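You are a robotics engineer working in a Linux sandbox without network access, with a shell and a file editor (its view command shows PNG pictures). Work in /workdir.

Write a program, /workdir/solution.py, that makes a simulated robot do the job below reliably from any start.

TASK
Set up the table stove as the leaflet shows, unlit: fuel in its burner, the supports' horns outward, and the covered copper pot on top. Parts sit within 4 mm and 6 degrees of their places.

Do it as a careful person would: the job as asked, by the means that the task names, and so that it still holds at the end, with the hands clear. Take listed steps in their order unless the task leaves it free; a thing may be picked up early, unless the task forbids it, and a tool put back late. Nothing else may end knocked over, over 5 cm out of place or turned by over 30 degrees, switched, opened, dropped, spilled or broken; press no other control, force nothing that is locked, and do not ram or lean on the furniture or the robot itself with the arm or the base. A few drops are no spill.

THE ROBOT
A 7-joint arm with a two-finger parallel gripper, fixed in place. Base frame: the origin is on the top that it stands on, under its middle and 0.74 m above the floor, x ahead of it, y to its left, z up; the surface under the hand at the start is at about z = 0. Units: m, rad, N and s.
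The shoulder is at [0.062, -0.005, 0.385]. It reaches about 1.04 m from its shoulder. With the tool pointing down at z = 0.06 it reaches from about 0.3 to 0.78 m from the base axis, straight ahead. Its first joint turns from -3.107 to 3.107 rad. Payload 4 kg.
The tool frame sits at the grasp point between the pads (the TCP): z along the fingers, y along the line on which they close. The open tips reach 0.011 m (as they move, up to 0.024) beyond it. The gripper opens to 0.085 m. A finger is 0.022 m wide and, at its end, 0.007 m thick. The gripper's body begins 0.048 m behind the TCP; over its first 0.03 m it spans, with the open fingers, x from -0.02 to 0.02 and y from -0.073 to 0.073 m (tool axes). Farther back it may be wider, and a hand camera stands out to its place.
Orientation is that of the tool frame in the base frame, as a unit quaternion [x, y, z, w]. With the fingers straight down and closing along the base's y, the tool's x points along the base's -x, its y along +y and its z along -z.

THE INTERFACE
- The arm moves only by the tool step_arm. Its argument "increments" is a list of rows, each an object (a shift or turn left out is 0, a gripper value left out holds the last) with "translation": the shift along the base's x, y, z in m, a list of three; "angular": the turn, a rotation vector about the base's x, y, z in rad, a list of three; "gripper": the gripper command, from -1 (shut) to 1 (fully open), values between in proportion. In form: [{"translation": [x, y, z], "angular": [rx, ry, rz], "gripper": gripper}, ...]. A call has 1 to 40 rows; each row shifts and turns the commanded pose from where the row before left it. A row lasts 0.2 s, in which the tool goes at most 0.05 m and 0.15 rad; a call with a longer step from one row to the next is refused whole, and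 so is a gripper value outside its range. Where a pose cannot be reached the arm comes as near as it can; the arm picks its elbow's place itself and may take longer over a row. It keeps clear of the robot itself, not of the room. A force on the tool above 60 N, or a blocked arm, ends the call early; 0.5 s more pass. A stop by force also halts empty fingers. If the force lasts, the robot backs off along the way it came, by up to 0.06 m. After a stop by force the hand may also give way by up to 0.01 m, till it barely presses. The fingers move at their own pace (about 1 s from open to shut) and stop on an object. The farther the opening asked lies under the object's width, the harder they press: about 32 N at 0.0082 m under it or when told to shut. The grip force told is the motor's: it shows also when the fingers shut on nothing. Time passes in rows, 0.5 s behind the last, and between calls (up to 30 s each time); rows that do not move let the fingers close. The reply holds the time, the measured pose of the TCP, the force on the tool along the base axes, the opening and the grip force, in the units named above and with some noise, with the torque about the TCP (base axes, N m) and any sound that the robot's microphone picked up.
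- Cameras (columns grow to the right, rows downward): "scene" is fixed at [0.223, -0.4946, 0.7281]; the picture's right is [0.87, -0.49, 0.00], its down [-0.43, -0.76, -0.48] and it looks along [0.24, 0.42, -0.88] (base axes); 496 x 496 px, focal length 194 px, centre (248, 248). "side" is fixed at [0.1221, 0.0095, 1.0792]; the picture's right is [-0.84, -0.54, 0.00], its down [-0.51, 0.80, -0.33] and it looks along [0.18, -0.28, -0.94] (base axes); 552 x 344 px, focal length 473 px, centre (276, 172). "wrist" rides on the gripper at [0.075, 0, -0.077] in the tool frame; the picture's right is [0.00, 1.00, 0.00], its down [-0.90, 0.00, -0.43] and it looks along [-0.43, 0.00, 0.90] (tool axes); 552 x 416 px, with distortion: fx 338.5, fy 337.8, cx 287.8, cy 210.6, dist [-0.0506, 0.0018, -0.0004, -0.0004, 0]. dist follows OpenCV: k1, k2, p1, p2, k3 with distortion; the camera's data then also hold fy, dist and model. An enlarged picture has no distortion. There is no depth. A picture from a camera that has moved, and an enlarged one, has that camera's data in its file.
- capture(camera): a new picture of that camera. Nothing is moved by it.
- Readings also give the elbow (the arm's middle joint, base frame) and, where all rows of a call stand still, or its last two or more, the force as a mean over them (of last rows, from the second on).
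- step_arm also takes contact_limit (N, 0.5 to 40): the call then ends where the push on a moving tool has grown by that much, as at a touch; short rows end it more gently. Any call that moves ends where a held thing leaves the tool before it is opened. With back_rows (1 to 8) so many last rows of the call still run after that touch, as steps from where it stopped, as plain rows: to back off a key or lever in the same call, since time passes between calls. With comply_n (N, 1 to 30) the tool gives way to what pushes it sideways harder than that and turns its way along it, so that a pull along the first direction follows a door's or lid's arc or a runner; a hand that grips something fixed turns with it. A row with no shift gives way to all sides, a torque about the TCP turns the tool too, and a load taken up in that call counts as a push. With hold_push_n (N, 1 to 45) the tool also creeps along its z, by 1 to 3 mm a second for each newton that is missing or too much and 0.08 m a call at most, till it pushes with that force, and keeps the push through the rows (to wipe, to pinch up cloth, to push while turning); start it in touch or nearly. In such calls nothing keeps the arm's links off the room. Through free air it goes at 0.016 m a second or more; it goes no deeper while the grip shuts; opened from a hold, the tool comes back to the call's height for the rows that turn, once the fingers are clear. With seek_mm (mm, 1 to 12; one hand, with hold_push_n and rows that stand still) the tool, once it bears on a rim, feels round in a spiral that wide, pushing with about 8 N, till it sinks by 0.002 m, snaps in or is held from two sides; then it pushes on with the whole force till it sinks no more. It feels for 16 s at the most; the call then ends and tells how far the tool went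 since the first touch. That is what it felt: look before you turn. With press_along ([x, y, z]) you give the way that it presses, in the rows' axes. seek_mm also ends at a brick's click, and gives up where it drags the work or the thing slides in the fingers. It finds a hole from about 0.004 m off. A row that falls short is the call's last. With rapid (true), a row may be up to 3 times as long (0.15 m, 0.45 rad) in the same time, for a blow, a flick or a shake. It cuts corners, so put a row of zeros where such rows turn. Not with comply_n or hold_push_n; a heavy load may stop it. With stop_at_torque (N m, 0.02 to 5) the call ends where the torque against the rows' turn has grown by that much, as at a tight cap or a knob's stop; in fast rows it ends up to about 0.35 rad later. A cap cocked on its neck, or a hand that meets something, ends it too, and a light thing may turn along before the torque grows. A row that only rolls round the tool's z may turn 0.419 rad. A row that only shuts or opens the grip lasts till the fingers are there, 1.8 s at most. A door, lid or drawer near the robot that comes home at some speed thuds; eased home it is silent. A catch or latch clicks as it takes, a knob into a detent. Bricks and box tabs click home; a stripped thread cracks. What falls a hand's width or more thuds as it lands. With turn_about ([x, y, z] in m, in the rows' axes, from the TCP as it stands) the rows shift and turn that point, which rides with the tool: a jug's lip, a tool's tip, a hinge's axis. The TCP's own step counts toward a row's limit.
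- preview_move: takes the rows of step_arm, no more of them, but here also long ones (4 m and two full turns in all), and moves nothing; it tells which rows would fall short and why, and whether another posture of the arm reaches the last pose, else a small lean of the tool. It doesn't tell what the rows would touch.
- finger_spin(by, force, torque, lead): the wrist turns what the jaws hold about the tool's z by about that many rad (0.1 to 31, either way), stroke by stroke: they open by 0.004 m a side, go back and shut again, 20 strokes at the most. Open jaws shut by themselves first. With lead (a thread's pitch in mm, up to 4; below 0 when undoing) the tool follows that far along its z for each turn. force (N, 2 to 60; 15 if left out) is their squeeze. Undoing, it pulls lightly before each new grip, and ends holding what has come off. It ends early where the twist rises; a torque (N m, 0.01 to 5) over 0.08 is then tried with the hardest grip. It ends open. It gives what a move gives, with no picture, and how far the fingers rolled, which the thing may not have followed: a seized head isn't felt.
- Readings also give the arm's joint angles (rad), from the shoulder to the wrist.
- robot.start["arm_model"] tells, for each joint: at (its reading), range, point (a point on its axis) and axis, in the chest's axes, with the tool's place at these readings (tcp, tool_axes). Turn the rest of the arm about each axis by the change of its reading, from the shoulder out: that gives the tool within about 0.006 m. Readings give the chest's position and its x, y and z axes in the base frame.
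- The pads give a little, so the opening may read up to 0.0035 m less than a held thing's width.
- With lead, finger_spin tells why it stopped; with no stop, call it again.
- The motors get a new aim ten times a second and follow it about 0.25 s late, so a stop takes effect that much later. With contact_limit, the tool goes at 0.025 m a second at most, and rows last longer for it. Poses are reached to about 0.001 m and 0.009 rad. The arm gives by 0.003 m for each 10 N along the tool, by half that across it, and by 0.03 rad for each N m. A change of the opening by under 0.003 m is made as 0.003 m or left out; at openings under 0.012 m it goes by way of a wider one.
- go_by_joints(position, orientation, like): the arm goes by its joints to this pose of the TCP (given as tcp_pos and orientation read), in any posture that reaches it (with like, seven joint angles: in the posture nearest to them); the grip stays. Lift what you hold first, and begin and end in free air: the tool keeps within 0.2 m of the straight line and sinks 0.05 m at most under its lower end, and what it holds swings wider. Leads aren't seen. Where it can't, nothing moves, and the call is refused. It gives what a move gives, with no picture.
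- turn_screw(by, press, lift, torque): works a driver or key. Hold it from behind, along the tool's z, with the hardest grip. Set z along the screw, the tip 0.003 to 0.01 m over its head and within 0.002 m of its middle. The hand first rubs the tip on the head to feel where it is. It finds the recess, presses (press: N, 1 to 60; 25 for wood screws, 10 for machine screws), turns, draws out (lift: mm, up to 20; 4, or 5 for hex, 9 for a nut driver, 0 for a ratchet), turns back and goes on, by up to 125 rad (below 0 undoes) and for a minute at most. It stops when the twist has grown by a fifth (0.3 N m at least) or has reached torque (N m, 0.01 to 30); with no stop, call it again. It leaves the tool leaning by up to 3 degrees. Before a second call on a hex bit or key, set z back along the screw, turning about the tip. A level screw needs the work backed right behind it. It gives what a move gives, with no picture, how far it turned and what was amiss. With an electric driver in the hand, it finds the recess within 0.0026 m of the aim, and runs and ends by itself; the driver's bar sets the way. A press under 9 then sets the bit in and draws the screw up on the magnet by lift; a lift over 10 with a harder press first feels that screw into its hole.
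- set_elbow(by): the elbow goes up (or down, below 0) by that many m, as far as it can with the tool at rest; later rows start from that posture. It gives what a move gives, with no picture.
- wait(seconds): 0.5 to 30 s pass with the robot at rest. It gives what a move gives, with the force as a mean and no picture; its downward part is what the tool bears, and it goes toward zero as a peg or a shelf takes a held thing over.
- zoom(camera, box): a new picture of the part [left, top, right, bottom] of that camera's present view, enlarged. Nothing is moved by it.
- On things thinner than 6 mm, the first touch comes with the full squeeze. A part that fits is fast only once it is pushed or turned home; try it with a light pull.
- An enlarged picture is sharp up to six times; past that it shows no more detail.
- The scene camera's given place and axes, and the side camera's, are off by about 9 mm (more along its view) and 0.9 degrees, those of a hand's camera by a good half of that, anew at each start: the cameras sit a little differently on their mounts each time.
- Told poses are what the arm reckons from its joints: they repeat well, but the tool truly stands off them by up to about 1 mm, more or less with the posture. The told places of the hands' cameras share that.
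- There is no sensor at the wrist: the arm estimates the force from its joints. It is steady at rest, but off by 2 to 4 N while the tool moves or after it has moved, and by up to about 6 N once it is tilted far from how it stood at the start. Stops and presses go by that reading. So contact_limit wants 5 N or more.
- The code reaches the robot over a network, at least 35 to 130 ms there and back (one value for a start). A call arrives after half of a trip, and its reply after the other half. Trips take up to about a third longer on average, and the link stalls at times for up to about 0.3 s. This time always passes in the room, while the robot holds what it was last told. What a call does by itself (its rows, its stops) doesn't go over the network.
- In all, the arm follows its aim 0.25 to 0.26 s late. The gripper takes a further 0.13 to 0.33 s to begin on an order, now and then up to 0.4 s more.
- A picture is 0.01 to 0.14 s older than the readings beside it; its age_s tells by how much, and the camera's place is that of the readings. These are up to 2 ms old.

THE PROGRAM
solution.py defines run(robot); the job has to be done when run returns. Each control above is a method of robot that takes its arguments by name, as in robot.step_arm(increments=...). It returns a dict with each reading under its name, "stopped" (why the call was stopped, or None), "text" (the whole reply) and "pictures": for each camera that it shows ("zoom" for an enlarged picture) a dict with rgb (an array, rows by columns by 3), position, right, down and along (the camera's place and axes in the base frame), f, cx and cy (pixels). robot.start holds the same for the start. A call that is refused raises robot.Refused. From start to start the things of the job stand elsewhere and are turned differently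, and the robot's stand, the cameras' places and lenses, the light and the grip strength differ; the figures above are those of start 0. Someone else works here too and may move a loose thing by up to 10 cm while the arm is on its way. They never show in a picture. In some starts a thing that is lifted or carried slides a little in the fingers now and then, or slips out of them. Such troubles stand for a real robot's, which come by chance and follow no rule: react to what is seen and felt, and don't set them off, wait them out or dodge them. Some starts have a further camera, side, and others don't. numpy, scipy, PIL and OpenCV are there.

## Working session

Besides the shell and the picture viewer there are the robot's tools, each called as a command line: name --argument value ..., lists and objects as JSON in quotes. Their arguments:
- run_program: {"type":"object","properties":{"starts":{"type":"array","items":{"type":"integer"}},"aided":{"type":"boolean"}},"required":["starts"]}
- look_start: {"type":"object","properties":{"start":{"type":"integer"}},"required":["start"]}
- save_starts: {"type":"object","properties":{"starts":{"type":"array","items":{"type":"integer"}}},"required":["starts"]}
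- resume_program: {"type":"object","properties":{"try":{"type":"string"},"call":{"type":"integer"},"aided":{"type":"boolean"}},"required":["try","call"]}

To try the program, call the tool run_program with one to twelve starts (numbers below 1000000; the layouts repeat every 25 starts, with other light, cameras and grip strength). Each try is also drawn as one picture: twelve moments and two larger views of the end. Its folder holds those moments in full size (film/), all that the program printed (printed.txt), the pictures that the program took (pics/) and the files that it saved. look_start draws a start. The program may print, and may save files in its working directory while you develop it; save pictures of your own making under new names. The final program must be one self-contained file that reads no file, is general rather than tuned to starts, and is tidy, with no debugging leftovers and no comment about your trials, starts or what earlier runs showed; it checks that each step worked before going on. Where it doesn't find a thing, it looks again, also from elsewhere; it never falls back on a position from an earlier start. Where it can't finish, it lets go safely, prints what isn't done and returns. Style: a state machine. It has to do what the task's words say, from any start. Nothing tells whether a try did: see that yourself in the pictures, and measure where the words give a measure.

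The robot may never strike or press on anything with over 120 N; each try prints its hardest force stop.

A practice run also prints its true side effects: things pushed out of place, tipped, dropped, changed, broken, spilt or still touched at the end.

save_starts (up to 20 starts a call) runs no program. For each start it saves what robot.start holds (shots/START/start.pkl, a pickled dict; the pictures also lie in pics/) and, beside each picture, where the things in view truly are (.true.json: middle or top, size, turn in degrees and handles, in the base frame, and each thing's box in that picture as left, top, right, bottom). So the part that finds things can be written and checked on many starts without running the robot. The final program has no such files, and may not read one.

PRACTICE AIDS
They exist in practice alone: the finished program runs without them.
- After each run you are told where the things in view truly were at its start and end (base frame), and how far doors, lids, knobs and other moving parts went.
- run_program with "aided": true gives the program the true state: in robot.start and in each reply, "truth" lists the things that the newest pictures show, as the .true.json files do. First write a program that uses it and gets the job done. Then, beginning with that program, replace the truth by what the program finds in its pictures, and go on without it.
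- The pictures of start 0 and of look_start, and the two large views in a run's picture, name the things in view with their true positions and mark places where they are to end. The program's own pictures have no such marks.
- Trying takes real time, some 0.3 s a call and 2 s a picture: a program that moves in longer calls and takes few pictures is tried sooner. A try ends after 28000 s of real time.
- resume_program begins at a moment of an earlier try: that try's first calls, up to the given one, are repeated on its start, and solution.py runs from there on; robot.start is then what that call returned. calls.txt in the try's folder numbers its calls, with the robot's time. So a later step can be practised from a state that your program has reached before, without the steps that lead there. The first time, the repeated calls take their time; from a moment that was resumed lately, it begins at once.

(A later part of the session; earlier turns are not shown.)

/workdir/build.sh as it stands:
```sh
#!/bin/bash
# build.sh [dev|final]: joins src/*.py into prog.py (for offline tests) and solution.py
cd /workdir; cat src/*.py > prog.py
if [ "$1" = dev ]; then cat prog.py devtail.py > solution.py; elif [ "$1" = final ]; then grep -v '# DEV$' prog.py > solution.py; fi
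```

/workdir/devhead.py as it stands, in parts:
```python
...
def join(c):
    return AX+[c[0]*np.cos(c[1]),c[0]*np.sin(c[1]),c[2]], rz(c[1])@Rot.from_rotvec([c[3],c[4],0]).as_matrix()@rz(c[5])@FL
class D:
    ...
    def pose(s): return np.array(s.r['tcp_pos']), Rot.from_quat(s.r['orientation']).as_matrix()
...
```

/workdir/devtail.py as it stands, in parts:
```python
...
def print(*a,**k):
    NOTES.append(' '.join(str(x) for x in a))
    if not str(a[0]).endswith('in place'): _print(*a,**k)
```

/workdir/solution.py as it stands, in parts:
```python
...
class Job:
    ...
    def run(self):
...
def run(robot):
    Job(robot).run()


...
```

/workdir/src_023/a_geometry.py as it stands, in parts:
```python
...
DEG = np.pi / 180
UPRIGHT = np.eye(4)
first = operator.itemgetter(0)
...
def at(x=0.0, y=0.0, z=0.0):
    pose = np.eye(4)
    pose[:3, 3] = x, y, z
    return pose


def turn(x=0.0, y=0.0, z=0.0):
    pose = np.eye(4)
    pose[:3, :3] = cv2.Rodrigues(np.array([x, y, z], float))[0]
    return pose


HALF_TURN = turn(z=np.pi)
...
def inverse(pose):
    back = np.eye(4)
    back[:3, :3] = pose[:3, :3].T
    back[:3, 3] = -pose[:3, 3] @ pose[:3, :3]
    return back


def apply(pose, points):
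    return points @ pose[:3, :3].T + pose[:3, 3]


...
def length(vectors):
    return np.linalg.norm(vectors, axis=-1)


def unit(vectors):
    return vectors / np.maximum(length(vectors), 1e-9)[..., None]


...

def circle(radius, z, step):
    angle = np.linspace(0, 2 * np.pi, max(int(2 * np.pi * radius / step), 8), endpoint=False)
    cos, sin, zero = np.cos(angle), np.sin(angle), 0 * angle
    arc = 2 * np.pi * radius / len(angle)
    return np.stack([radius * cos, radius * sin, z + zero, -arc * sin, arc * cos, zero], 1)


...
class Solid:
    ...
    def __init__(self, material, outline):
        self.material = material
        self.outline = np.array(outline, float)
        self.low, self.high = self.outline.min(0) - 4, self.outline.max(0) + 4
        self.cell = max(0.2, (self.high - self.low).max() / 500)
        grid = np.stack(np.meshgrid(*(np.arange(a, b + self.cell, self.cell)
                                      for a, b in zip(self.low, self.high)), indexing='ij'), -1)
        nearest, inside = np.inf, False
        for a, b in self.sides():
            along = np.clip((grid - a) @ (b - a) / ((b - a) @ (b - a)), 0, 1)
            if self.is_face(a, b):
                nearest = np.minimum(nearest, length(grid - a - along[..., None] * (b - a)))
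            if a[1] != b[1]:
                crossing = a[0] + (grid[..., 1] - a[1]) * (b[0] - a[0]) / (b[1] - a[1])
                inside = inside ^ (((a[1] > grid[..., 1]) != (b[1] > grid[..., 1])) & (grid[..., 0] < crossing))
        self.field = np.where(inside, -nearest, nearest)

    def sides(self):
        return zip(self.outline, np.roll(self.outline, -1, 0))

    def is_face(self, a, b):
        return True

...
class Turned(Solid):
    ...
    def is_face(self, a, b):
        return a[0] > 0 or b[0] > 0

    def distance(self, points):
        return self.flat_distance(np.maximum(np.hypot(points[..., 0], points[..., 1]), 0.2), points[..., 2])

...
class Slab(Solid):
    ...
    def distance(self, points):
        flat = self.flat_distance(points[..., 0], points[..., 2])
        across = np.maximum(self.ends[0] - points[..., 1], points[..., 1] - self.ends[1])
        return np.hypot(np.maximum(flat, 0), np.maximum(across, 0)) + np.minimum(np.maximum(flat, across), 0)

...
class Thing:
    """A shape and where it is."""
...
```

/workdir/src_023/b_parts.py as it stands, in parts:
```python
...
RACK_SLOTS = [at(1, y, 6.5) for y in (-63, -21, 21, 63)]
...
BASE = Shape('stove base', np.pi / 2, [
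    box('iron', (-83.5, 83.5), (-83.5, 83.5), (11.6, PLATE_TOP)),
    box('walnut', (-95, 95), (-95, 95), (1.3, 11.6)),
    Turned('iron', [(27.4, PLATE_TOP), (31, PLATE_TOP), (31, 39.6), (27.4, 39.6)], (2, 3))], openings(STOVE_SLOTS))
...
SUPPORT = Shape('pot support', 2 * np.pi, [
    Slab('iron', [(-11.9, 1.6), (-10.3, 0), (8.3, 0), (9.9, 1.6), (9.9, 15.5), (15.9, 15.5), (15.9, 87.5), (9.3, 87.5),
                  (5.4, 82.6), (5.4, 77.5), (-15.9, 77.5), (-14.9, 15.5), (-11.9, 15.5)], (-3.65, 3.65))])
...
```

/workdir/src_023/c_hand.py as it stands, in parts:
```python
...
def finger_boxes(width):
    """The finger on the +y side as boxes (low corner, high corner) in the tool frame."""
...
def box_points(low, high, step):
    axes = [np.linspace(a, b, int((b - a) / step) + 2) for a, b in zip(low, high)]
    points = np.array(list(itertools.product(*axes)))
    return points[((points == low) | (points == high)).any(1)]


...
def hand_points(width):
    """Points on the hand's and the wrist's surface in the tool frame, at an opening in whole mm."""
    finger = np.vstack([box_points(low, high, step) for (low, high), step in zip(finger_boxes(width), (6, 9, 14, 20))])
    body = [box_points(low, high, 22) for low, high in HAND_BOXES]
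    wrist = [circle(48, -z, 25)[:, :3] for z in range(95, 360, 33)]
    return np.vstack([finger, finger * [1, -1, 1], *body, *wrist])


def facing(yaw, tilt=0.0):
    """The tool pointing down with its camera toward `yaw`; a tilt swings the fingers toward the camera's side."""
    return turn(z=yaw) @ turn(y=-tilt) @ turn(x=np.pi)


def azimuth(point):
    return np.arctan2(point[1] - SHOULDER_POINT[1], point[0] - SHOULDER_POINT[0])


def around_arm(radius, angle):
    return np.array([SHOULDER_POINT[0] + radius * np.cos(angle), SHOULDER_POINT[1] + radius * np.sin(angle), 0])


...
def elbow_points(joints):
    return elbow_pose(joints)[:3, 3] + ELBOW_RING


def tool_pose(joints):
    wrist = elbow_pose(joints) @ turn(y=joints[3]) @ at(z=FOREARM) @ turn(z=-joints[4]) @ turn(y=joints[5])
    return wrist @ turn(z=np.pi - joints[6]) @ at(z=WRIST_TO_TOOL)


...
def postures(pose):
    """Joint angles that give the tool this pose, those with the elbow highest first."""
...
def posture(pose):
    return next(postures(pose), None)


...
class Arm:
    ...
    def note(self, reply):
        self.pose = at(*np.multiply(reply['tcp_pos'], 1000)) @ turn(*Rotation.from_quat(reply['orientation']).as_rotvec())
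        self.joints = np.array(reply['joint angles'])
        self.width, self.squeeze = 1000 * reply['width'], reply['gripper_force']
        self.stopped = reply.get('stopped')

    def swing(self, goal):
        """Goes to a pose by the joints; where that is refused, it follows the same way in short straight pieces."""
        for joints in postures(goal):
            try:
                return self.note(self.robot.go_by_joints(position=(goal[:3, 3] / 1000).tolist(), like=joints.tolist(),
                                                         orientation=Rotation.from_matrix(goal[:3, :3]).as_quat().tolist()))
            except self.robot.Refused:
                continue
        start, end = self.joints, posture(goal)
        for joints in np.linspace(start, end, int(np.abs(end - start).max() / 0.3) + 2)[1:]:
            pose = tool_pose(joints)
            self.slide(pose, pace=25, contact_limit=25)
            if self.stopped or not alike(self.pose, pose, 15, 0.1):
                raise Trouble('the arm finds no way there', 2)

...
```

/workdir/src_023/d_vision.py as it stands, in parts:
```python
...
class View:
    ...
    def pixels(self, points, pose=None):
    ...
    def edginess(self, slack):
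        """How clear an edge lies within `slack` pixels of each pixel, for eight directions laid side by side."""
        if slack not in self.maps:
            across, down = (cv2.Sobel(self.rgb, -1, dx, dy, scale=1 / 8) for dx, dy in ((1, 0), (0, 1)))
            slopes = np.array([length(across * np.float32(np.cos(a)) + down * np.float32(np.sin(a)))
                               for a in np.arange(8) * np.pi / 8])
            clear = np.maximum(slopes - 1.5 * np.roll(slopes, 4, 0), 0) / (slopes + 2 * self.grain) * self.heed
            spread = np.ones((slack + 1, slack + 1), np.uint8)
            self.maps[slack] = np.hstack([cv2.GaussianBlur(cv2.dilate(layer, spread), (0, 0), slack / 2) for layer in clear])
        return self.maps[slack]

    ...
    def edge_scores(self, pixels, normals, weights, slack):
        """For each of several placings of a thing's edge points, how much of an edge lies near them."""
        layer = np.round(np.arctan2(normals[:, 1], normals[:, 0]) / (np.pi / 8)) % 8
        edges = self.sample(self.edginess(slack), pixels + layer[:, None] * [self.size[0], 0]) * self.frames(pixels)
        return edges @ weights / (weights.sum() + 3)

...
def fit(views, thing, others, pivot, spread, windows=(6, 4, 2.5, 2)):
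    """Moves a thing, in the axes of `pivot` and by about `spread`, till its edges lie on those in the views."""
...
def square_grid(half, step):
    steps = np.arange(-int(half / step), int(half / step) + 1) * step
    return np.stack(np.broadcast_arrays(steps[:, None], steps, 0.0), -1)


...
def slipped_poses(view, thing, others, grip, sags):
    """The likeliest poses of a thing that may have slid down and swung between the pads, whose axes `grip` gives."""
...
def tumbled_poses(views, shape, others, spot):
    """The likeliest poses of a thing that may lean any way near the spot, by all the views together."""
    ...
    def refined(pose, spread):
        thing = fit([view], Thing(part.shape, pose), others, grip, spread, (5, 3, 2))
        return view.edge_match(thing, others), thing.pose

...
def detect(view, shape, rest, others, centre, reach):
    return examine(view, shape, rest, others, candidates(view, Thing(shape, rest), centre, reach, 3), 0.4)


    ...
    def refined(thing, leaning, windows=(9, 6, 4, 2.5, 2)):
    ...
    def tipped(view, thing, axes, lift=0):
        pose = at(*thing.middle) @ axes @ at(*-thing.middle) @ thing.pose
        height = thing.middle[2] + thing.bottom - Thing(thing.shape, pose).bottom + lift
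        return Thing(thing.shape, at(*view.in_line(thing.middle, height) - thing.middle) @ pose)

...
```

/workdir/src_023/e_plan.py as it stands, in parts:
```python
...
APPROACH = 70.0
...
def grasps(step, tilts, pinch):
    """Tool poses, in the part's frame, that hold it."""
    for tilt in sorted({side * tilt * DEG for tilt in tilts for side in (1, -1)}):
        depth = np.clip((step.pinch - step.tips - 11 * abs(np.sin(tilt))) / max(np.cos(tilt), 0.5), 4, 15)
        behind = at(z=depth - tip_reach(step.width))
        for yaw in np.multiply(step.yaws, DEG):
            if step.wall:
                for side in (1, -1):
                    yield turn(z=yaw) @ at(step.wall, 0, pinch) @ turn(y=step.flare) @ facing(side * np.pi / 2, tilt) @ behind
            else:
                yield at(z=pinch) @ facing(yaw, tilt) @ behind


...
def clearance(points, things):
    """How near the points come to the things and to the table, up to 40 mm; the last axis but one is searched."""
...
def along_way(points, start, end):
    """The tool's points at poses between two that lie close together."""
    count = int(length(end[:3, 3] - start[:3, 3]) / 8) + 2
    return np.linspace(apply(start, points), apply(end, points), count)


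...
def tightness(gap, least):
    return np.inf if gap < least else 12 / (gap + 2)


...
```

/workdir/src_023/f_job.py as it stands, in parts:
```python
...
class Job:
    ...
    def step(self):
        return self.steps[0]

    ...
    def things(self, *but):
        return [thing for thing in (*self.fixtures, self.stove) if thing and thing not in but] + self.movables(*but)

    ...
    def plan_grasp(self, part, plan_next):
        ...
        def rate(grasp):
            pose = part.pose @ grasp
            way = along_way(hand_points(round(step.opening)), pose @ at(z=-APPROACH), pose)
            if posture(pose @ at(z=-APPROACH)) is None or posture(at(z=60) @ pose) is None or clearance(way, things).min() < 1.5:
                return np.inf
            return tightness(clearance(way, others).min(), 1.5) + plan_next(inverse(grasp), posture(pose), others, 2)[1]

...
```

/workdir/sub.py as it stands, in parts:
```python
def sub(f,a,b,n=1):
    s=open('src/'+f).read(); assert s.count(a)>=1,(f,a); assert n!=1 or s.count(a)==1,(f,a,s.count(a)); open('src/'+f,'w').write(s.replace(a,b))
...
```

```bash
cd /workdir && grep -nE '^.{121,}$' src/*.py | grep -v '# DEV$'
```

```text
src/a_geometry.py:224:        return np.min([length(points - a - np.clip((points - a) @ (b - a) / ((b - a) @ (b - a)), 0, 1)[..., None] * (b - a))
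src/c_hand.py:76:    """How far each joint is from the ends of its working range. The wrist may bend either way, but isn't kept straight."""
src/c_hand.py:127:        self.pose = at(*np.multiply(reply['tcp_pos'], 1000)) @ turn(*Rotation.from_quat(reply['orientation']).as_rotvec())
src/c_hand.py:137:                                                         orientation=Rotation.from_matrix(goal[:3, :3]).as_quat().tolist()))
src/d_vision.py:30:    """The shade of the table top: the picture's commonest like the known one or, in light of any warmth, its greenest."""
src/d_vision.py:113:        outline, mask = cv2.convexHull(self.pixels(points).round().astype(np.int32)), np.zeros(self.heed.shape, np.uint8)
src/d_vision.py:156:            self.maps[slack] = np.hstack([cv2.GaussianBlur(cv2.dilate(layer, spread), (0, 0), slack / 2) for layer in clear])
src/d_vision.py:163:        fingers = [apply(self.tool, box_points(*box, 50) * [1, side, 1]) for box in finger_boxes(self.width) for side in (1, -1)]
src/d_vision.py:206:        groups = [(material, points[thing.distance(points + 2 * unit(self.eye - points)) > 1]) for material, points in groups]
src/d_vision.py:216:        """For each shift of the thing: how far its faces have their colour, and how far the ground round it has, too."""
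src/d_vision.py:268:    """Refines the camera's pose on the hand and the base's place together, from views of the base from several sides."""
src/d_vision.py:366:        scores = view.edge_scores(view.pixels(apply(grip, apply(turned, points) + shifts[:, None])), normals, weights, 4)
src/d_vision.py:373:    middles = (square_grid(45, 3)[..., None, :] + np.outer(np.arange(9, 75, 3), [0, 0, 1])).reshape(-1, 3) + spot * [1, 1, 0]
src/d_vision.py:377:        shifts, index = np.unique(np.round((view.pixels(middles) - view.pixels(centre)) / 4) * 4, axis=0, return_inverse=True)
src/d_vision.py:393:    """Corrects the pose of a part between the pads. It counts as slid or swung only where the picture plainly says so."""
src/d_vision.py:404:        trials += slipped_poses(view, Thing(part.shape, pose), others, grip, np.arange(-3, 4, 1.5) * DEG if by_wall else [0])
src/d_vision.py:443:    """Looks near the spots for a shape that rests in this way, at any turn. Gives how good the best match is, and the thing."""
src/d_vision.py:497:            found += [refined(Thing(SUPPORT, pose), True) for pose in tumbled_poses(views[1:], SUPPORT, others, best.middle)]
src/d_vision.py:499:            found += [refined(tipped(views[0], best, turn(*np.pi * axis)), leaning, (6, 4, 2.5, 2)) for axis in best.pose[:3, :3].T]
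src/d_vision.py:506:    face = [foot + (top - foot) * up + (0, y, 0) for up in (0.03, 0.2, 0.45, 0.7, 0.97) for y in np.linspace(-202, 202, 7)]
src/e_plan.py:27:BY_EDGES = Step(SUPPORT, STOVE_SLOTS, entry=15.5, caught=7, play=0.4, width=32, opening=48, pinch=68, tips=58, yaws=(90, 270))
src/e_plan.py:54:                    yield turn(z=yaw) @ at(step.wall, 0, pinch) @ turn(y=step.flare) @ facing(side * np.pi / 2, tilt) @ behind
src/e_plan.py:163:        return clearance(np.array([np.vstack([apply(tool_pose(angles), points), elbow_points(angles)]) for angles in way]), things)
src/f_job.py:37:        print('Not done: ' + ', '.join(step.shape.name for step in self.steps) if self.steps else 'The stove is set up.')
src/f_job.py:166:        """A picture of a point. In degrees, `spin` asks for the camera's side from straight outward, `slant` from plumb."""
src/f_job.py:176:                options.append((cost + abs(own_slant - slant) / 12 + 2 * abs(joints[2]) + (joints[5] < 0) + 2.5 * hidden, pose))
src/f_job.py:222:        """What may be the step's source in a view: on the table, on the stove or in a slot. The likeliest comes first."""
src/f_job.py:229:                nooks += [self.rack.pose @ slot for slot in RACK_SLOTS if all(slot is not full for full in self.full_slots)]
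src/f_job.py:296:                end_on = part.shape is SUPPORT and unit((grasp @ self.camera)[:3, 3] - [0, 0, step.pinch])[2] > np.cos(15 * DEG)
src/f_job.py:302:            if posture(pose @ at(z=-APPROACH)) is None or posture(at(z=60) @ pose) is None or clearance(way, things).min() < 1.5:
src/f_job.py:369:        quality, base = max((detect(view, BASE, UPRIGHT, self.things(), around_arm(400, ahead), 600) for view in views), key=first)
src/f_job.py:388:            trials = [fit([view], Thing(BASE, at(*(lift * unit(view.eye - seen.middle))) @ seen.pose), [], at(*seen.middle),
src/f_job.py:420:        lookouts += [(around_arm(420, azimuth(self.stove.middle) + angle), 520, spins[0]) for angle in (0, 0.55, 1, -0.55, -1)]
src/f_job.py:547:        trials = [Thing(step.shape, both.pose @ seat @ way) for way in (UPRIGHT, HALF_TURN)[:1 + (step.shape is SUPPORT)]]
```

```bash
cd /workdir && python - <<'E'
from sub import *
sub('a_geometry.py','''        return np.min([length(points - a - np.clip((points - a) @ (b - a) / ((b - a) @ (b - a)), 0, 1)[..., None] * (b - a))
                       for a, b in self.pieces], 0) - self.radius''','''        return np.min([distance_to_line(points, a, b) for a, b in self.pieces], 0) - self.radius''')
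sub('a_geometry.py','''            along = np.clip((grid - a) @ (b - a) / ((b - a) @ (b - a)), 0, 1)
            if self.is_face(a, b):
                nearest = np.minimum(nearest, length(grid - a - along[..., None] * (b - a)))''','''            if self.is_face(a, b):
                nearest = np.minimum(nearest, distance_to_line(grid, a, b))''')
sub('a_geometry.py','''def circle(radius, z, step):''','''def distance_to_line(points, a, b):
    along = np.clip((points - a) @ (b - a) / ((b - a) @ (b - a)), 0, 1)
    return length(points - a - along[..., None] * (b - a))


def circle(radius, z, step):''')
sub('c_hand.py','''How far each joint is from the ends of its working range. The wrist may bend either way, but isn't kept straight.''','''How far each joint is from the ends of its range. The wrist may bend either way, but isn't kept straight.''')
sub('c_hand.py','''        self.pose = at(*np.multiply(reply['tcp_pos'], 1000)) @ turn(*Rotation.from_quat(reply['orientation']).as_rotvec())''','''        axes = turn(*Rotation.from_quat(reply['orientation']).as_rotvec())
        self.pose = at(*np.multiply(reply['tcp_pos'], 1000)) @ axes''')
sub('c_hand.py','''        for joints in postures(goal):
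            try:
                return self.note(self.robot.go_by_joints(position=(goal[:3, 3] / 1000).tolist(), like=joints.tolist(),
                                                         orientation=Rotation.from_matrix(goal[:3, :3]).as_quat().tolist()))''','''        place, axes = (goal[:3, 3] / 1000).tolist(), Rotation.from_matrix(goal[:3, :3]).as_quat().tolist()
        for joints in postures(goal):
            try:
                return self.note(self.robot.go_by_joints(position=place, orientation=axes, like=joints.tolist()))''')
d='d_vision.py'
sub(d,'''The shade of the table top: the picture's commonest like the known one or, in light of any warmth, its greenest.''','''The table's shade: the picture's commonest like the known one or, in light of any warmth, its greenest.''')
sub(d,'''        outline, mask = cv2.convexHull(self.pixels(points).round().astype(np.int32)), np.zeros(self.heed.shape, np.uint8)
''','''        outline = cv2.convexHull(self.pixels(points).round().astype(np.int32))
        mask = np.zeros(self.heed.shape, np.uint8)
''')
sub(d,'''            spread = np.ones((slack + 1, slack + 1), np.uint8)
            self.maps[slack] = np.hstack([cv2.GaussianBlur(cv2.dilate(layer, spread), (0, 0), slack / 2) for layer in clear])''','''            layers = [cv2.dilate(layer, np.ones((slack + 1, slack + 1), np.uint8)) for layer in clear]
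            self.maps[slack] = np.hstack([cv2.GaussianBlur(layer, (0, 0), slack / 2) for layer in layers])''')
sub(d,'''        fingers = [apply(self.tool, box_points(*box, 50) * [1, side, 1]) for box in finger_boxes(self.width) for side in (1, -1)]''','''        fingers = [apply(self.tool, box_points(low, high, 50) * [1, side, 1])
                   for low, high in finger_boxes(self.width) for side in (1, -1)]''')
sub(d,'''        groups = [(material, points[thing.distance(points + 2 * unit(self.eye - points)) > 1]) for material, points in groups]''','''        groups = [(material, points[thing.distance(points + 2 * unit(self.eye - points)) > 1])
                  for material, points in groups]''')
sub(d,'''For each shift of the thing: how far its faces have their colour, and how far the ground round it has, too.''','''For each shift of the thing: how far its faces have their colour, and how far the ground round it has.''')
sub(d,'''Refines the camera's pose on the hand and the base's place together, from views of the base from several sides.''','''Refines the camera's pose on the hand and the base's place together, by views from several sides.''')
sub(d,'''        scores = view.edge_scores(view.pixels(apply(grip, apply(turned, points) + shifts[:, None])), normals, weights, 4)''','''        pixels = view.pixels(apply(grip, apply(turned, points) + shifts[:, None]))
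        scores = view.edge_scores(pixels, normals, weights, 4)''')
sub(d,'''    middles = (square_grid(45, 3)[..., None, :] + np.outer(np.arange(9, 75, 3), [0, 0, 1])).reshape(-1, 3) + spot * [1, 1, 0]''','''    heights = np.outer(np.arange(9, 75, 3), [0, 0, 1])
    middles = (square_grid(45, 3)[..., None, :] + heights).reshape(-1, 3) + spot * [1, 1, 0]''')
sub(d,'''        shifts, index = np.unique(np.round((view.pixels(middles) - view.pixels(centre)) / 4) * 4, axis=0, return_inverse=True)''','''        shifts = np.round((view.pixels(middles) - view.pixels(centre)) / 4) * 4
        shifts, index = np.unique(shifts, axis=0, return_inverse=True)''')
sub(d,'''Corrects the pose of a part between the pads. It counts as slid or swung only where the picture plainly says so.''','''Corrects the pose of a part between the pads. It counts as slid or swung only where that is plain to see.''')
sub(d,'''        trials += slipped_poses(view, Thing(part.shape, pose), others, grip, np.arange(-3, 4, 1.5) * DEG if by_wall else [0])''','''        sags = np.arange(-3, 4, 1.5) * DEG if by_wall else [0]
        trials += slipped_poses(view, Thing(part.shape, pose), others, grip, sags)''')
sub(d,'''Looks near the spots for a shape that rests in this way, at any turn. Gives how good the best match is, and the thing.''','''Looks near the spots for a shape that rests in this way, at any turn. Gives the best match, and the thing.''')
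sub(d,'''            found += [refined(Thing(SUPPORT, pose), True) for pose in tumbled_poses(views[1:], SUPPORT, others, best.middle)]''','''            tumbled = tumbled_poses(views[1:], SUPPORT, others, best.middle)
            found += [refined(Thing(SUPPORT, pose), True) for pose in tumbled]''')
sub(d,'''            found += [refined(tipped(views[0], best, turn(*np.pi * axis)), leaning, (6, 4, 2.5, 2)) for axis in best.pose[:3, :3].T]''','''            flipped = [tipped(views[0], best, turn(*np.pi * axis)) for axis in best.pose[:3, :3].T]
            found += [refined(thing, leaning, (6, 4, 2.5, 2)) for thing in flipped]''')
sub(d,'''    face = [foot + (top - foot) * up + (0, y, 0) for up in (0.03, 0.2, 0.45, 0.7, 0.97) for y in np.linspace(-202, 202, 7)]''','''    face = [foot + (top - foot) * up + (0, y, 0)
            for up in (0.03, 0.2, 0.45, 0.7, 0.97) for y in np.linspace(-202, 202, 7)]''')
e='e_plan.py'
sub(e,'''opening=48, pinch=68, tips=58, yaws=(90, 270))''','''opening=48, pinch=68, tips=58,
                yaws=(90, 270))''')
sub(e,'''                for side in (1, -1):
                    yield turn(z=yaw) @ at(step.wall, 0, pinch) @ turn(y=step.flare) @ facing(side * np.pi / 2, tilt) @ behind''','''                on_wall = turn(z=yaw) @ at(step.wall, 0, pinch) @ turn(y=step.flare)
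                yield from (on_wall @ facing(side * np.pi / 2, tilt) @ behind for side in (1, -1))''')
sub(e,'''        return clearance(np.array([np.vstack([apply(tool_pose(angles), points), elbow_points(angles)]) for angles in way]), things)''','''        swept = [np.vstack([apply(tool_pose(angles), points), elbow_points(angles)]) for angles in way]
        return clearance(np.array(swept), things)''')
f='f_job.py'
sub(f,'''        print('Not done: ' + ', '.join(step.shape.name for step in self.steps) if self.steps else 'The stove is set up.')''','''        undone = ', '.join(step.shape.name for step in self.steps)
        print(f'Not done: {undone}' if undone else 'The stove is set up.')''')
sub(f,'''        """A picture of a point. In degrees, `spin` asks for the camera's side from straight outward, `slant` from plumb."""''','''        """A picture of a point. In degrees, `spin` asks for the camera's side from outward, `slant` from plumb."""''')
sub(f,'''                options.append((cost + abs(own_slant - slant) / 12 + 2 * abs(joints[2]) + (joints[5] < 0) + 2.5 * hidden, pose))''','''                cost += abs(own_slant - slant) / 12 + 2 * abs(joints[2]) + (joints[5] < 0) + 2.5 * hidden
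                options.append((cost, pose))''')
sub(f,'''What may be the step's source in a view: on the table, on the stove or in a slot. The likeliest comes first.''','''What may be the step's source in a view: on the table, on the stove or in a slot; the likeliest first.''')
sub(f,'''                nooks += [self.rack.pose @ slot for slot in RACK_SLOTS if all(slot is not full for full in self.full_slots)]''','''                empty = [slot for slot in RACK_SLOTS if all(slot is not full for full in self.full_slots)]
                nooks += [self.rack.pose @ slot for slot in empty]''')
sub(f,'''                end_on = part.shape is SUPPORT and unit((grasp @ self.camera)[:3, 3] - [0, 0, step.pinch])[2] > np.cos(15 * DEG)''','''                sight = unit((grasp @ self.camera)[:3, 3] - [0, 0, step.pinch])
                end_on = part.shape is SUPPORT and sight[2] > np.cos(15 * DEG)''')
sub(f,'''            way = along_way(hand_points(round(step.opening)), pose @ at(z=-APPROACH), pose)
            if posture(pose @ at(z=-APPROACH)) is None or posture(at(z=60) @ pose) is None or clearance(way, things).min() < 1.5:
                return np.inf
            return tightness(clearance(way, others).min(), 1.5) + plan_next(inverse(grasp), posture(pose), others, 2)[1]''','''            behind, above = pose @ at(z=-APPROACH), at(z=60) @ pose
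            way = along_way(hand_points(round(step.opening)), behind, pose)
            if posture(behind) is None or posture(above) is None or clearance(way, things).min() < 1.5:
                return np.inf
            _, cost_of_next = plan_next(inverse(grasp), posture(pose), others, 2)
            return tightness(clearance(way, others).min(), 1.5) + cost_of_next''')
sub(f,'''        quality, base = max((detect(view, BASE, UPRIGHT, self.things(), around_arm(400, ahead), 600) for view in views), key=first)''','''        found = [detect(view, BASE, UPRIGHT, self.things(), around_arm(400, ahead), 600) for view in views]
        quality, base = max(found, key=first)''')
sub(f,'''            trials = [fit([view], Thing(BASE, at(*(lift * unit(view.eye - seen.middle))) @ seen.pose), [], at(*seen.middle),
                          [8, 8, 8, 0.01, 0.01, 0.04], (12, 8, 5, 3, 2)) for lift in (-16, 0, 16)]''','''            trials = [Thing(BASE, at(*lift * unit(view.eye - seen.middle)) @ seen.pose) for lift in (-16, 0, 16)]
            for trial in trials:
                fit([view], trial, [], at(*seen.middle), [8, 8, 8, 0.01, 0.01, 0.04], (12, 8, 5, 3, 2))''')
sub(f,'''        lookouts += [(around_arm(420, azimuth(self.stove.middle) + angle), 520, spins[0]) for angle in (0, 0.55, 1, -0.55, -1)]''','''        angles = azimuth(self.stove.middle) + np.array([0, 0.55, 1, -0.55, -1])
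        lookouts += [(around_arm(420, angle), 520, spins[0]) for angle in angles]''')
sub(f,'''        trials = [Thing(step.shape, both.pose @ seat @ way) for way in (UPRIGHT, HALF_TURN)[:1 + (step.shape is SUPPORT)]]''','''        ways = (UPRIGHT, HALF_TURN) if step.shape is SUPPORT else (UPRIGHT,)
        trials = [Thing(step.shape, both.pose @ seat @ way) for way in ways]''')
E
grep -nE '^.{121,}$' src/*.py | grep -v '# DEV$'; grep -n "DEV" src/*.py; ./build.sh; python -c "import prog"; sed -n 1,40p replay.py; cat rp.py | head -30
```

```text
src/d_vision.py:414:    fit_held.log = kept, slid, moved  # DEV
src/d_vision.py:427:    find_handles.log = scores  # DEV
src/f_job.py:257:        self.debug = found  # DEV
src/f_job.py:493:        self.debug = view.edge_match(part, beside), inverse(pose) @ part.pose @ grasp  # DEV
src/f_job.py:563:        self.debug = inverse(both.pose @ seat) @ seen.pose, view.edge_match(seen, others), view.colour_match(seen, others)[0]  # DEV
"replay.py RUN_DIR: runs prog.py on the logged replies until the calls differ"
import pickle,sys,numpy as np
class Diverged(BaseException): pass
class Fake:
    class Refused(Exception): pass
    def __init__(s,log,strict=True): s.log=log; s.start=log[0][2]; s.i=0; s.strict=strict
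    def __getattr__(s,name):
        def call(**kw):
            s.i+=1
            if s.i>=len(s.log): raise Diverged('end')
            n,k,r=s.log[s.i]
            if n!=name: raise Diverged(f'{s.i} {n} {name}')
            if s.strict and name=='go_by_joints' and np.abs(np.subtract(k['position'],kw['position'])).max()>0.01: raise Diverged(f'{s.i} pos')
            if isinstance(r,str): raise s.Refused(r)
            return r
        return call
"rp.py RUN:i,j ... : replays runs with their own solution.py and draws the known things on these captures"
from dv import *
import prog, replay, types, io, contextlib
def module_of(run):
    src=open('runs/'+run+'/solution.py').read().split('# ---- dev logging')[0]
    M=types.ModuleType('m'); sys.modules['m']=M; exec(src,M.__dict__); return M
def replay_run(run,wanted=(),M=None,stop=True,k=1,gamma=1.7,verbose=False):
    M=M or module_of(run)
    log=pickle.load(open('runs/'+run+'/log.pkl','rb')); F=replay.Fake(log,False); ims={}
    class Spy:
        start=F.start; Refused=F.Refused
        def __getattr__(s,name):
            f=getattr(F,name)
            def call(**kw):
                if F.i in wanted:
                    T=[t for t in job.things()+[job.part if job.hold is not None else None] if t is not None and t.shape.name not in ('wall','robot stand','post','leaflet')]
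                    ims[F.i]=draw(job.views[-1],T,k=k,gamma=gamma); cv2.putText(ims[F.i],run[4:]+' #'+str(F.i),(3,14),0,.5,(0,255,255))
                    if verbose: print(F.i,[(t.shape.name,t.pose[:3,3].round().tolist(),round(t.pose[2,2],1)) for t in T],file=sys.stderr)
                if wanted and stop and F.i>=max(wanted): raise replay.Diverged('done')
                return f(**kw)
            return call
    job=M.Job(Spy()); job.F=F
    try:
        with contextlib.redirect_stdout(io.StringIO()): job.run()
    except replay.Diverged as e: print('replay ends:',e)
    return job,ims,log
if __name__=='__main__':
    I=[]
    for a in sys.argv[1:]:
        r,ii=a.split(':',1); I+=list(replay_run(r,[int(i) for i in eval('np.r_['+ii+']')],verbose=True)[1].values())
```

```bash
cd /workdir && ./build.sh final && cat > t_same.py <<'E'
import pickle,sys,numpy as np,solution,io,contextlib
from multiprocessing import Pool
class End(BaseException): pass
def flat(x):
    if isinstance(x,dict): return [v for k in sorted(x) for v in flat(x[k])]
    if isinstance(x,(list,tuple)): return [v for y in x for v in flat(y)]
    return [] if isinstance(x,str) else [float(x)]
class Fake:
    class Refused(Exception): pass
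    def __init__(s,log): s.log=log; s.start=log[0][2]; s.i=0; s.worst=0
    def __getattr__(s,name):
        def call(**kw):
            s.i+=1; n,k,r=s.log[s.i]
            a,b=flat(k),flat(kw)
            if n!=name or len(a)!=len(b): raise End(f'differs at {s.i}')
            if a: s.worst=max(s.worst,np.abs(np.subtract(a,b)).max())
            if isinstance(r,str): raise s.Refused(r)
            return r
        return call
def one(run):
    F=Fake(pickle.load(open(f'runs/{run}/log.pkl','rb'))); out=io.StringIO()
    try:
        with contextlib.redirect_stdout(out): solution.run(F)
    except End as e: return run,str(e),F.worst
    return run,F.i,len(F.log)-1,F.worst,out.getvalue().splitlines()[-1]
if __name__=='__main__':
    for r in Pool(2).map(one,sys.argv[1:]): print(r)
E
time python t_same.py 023_start333 023_start405; grep -c "" solution.py; grep -n -i "debug\|DEV\|\.log\b\|pickle\|open(" solution.py
```

```text
('023_start333', 290, 290, 0, 'The stove is set up.')
('023_start405', 265, 265, 0, 'The stove is set up.')
1885
556:    logs = np.log(rgb + 4)
real	1m37.628s
user	2m54.619s
sys	0m2.604s
```

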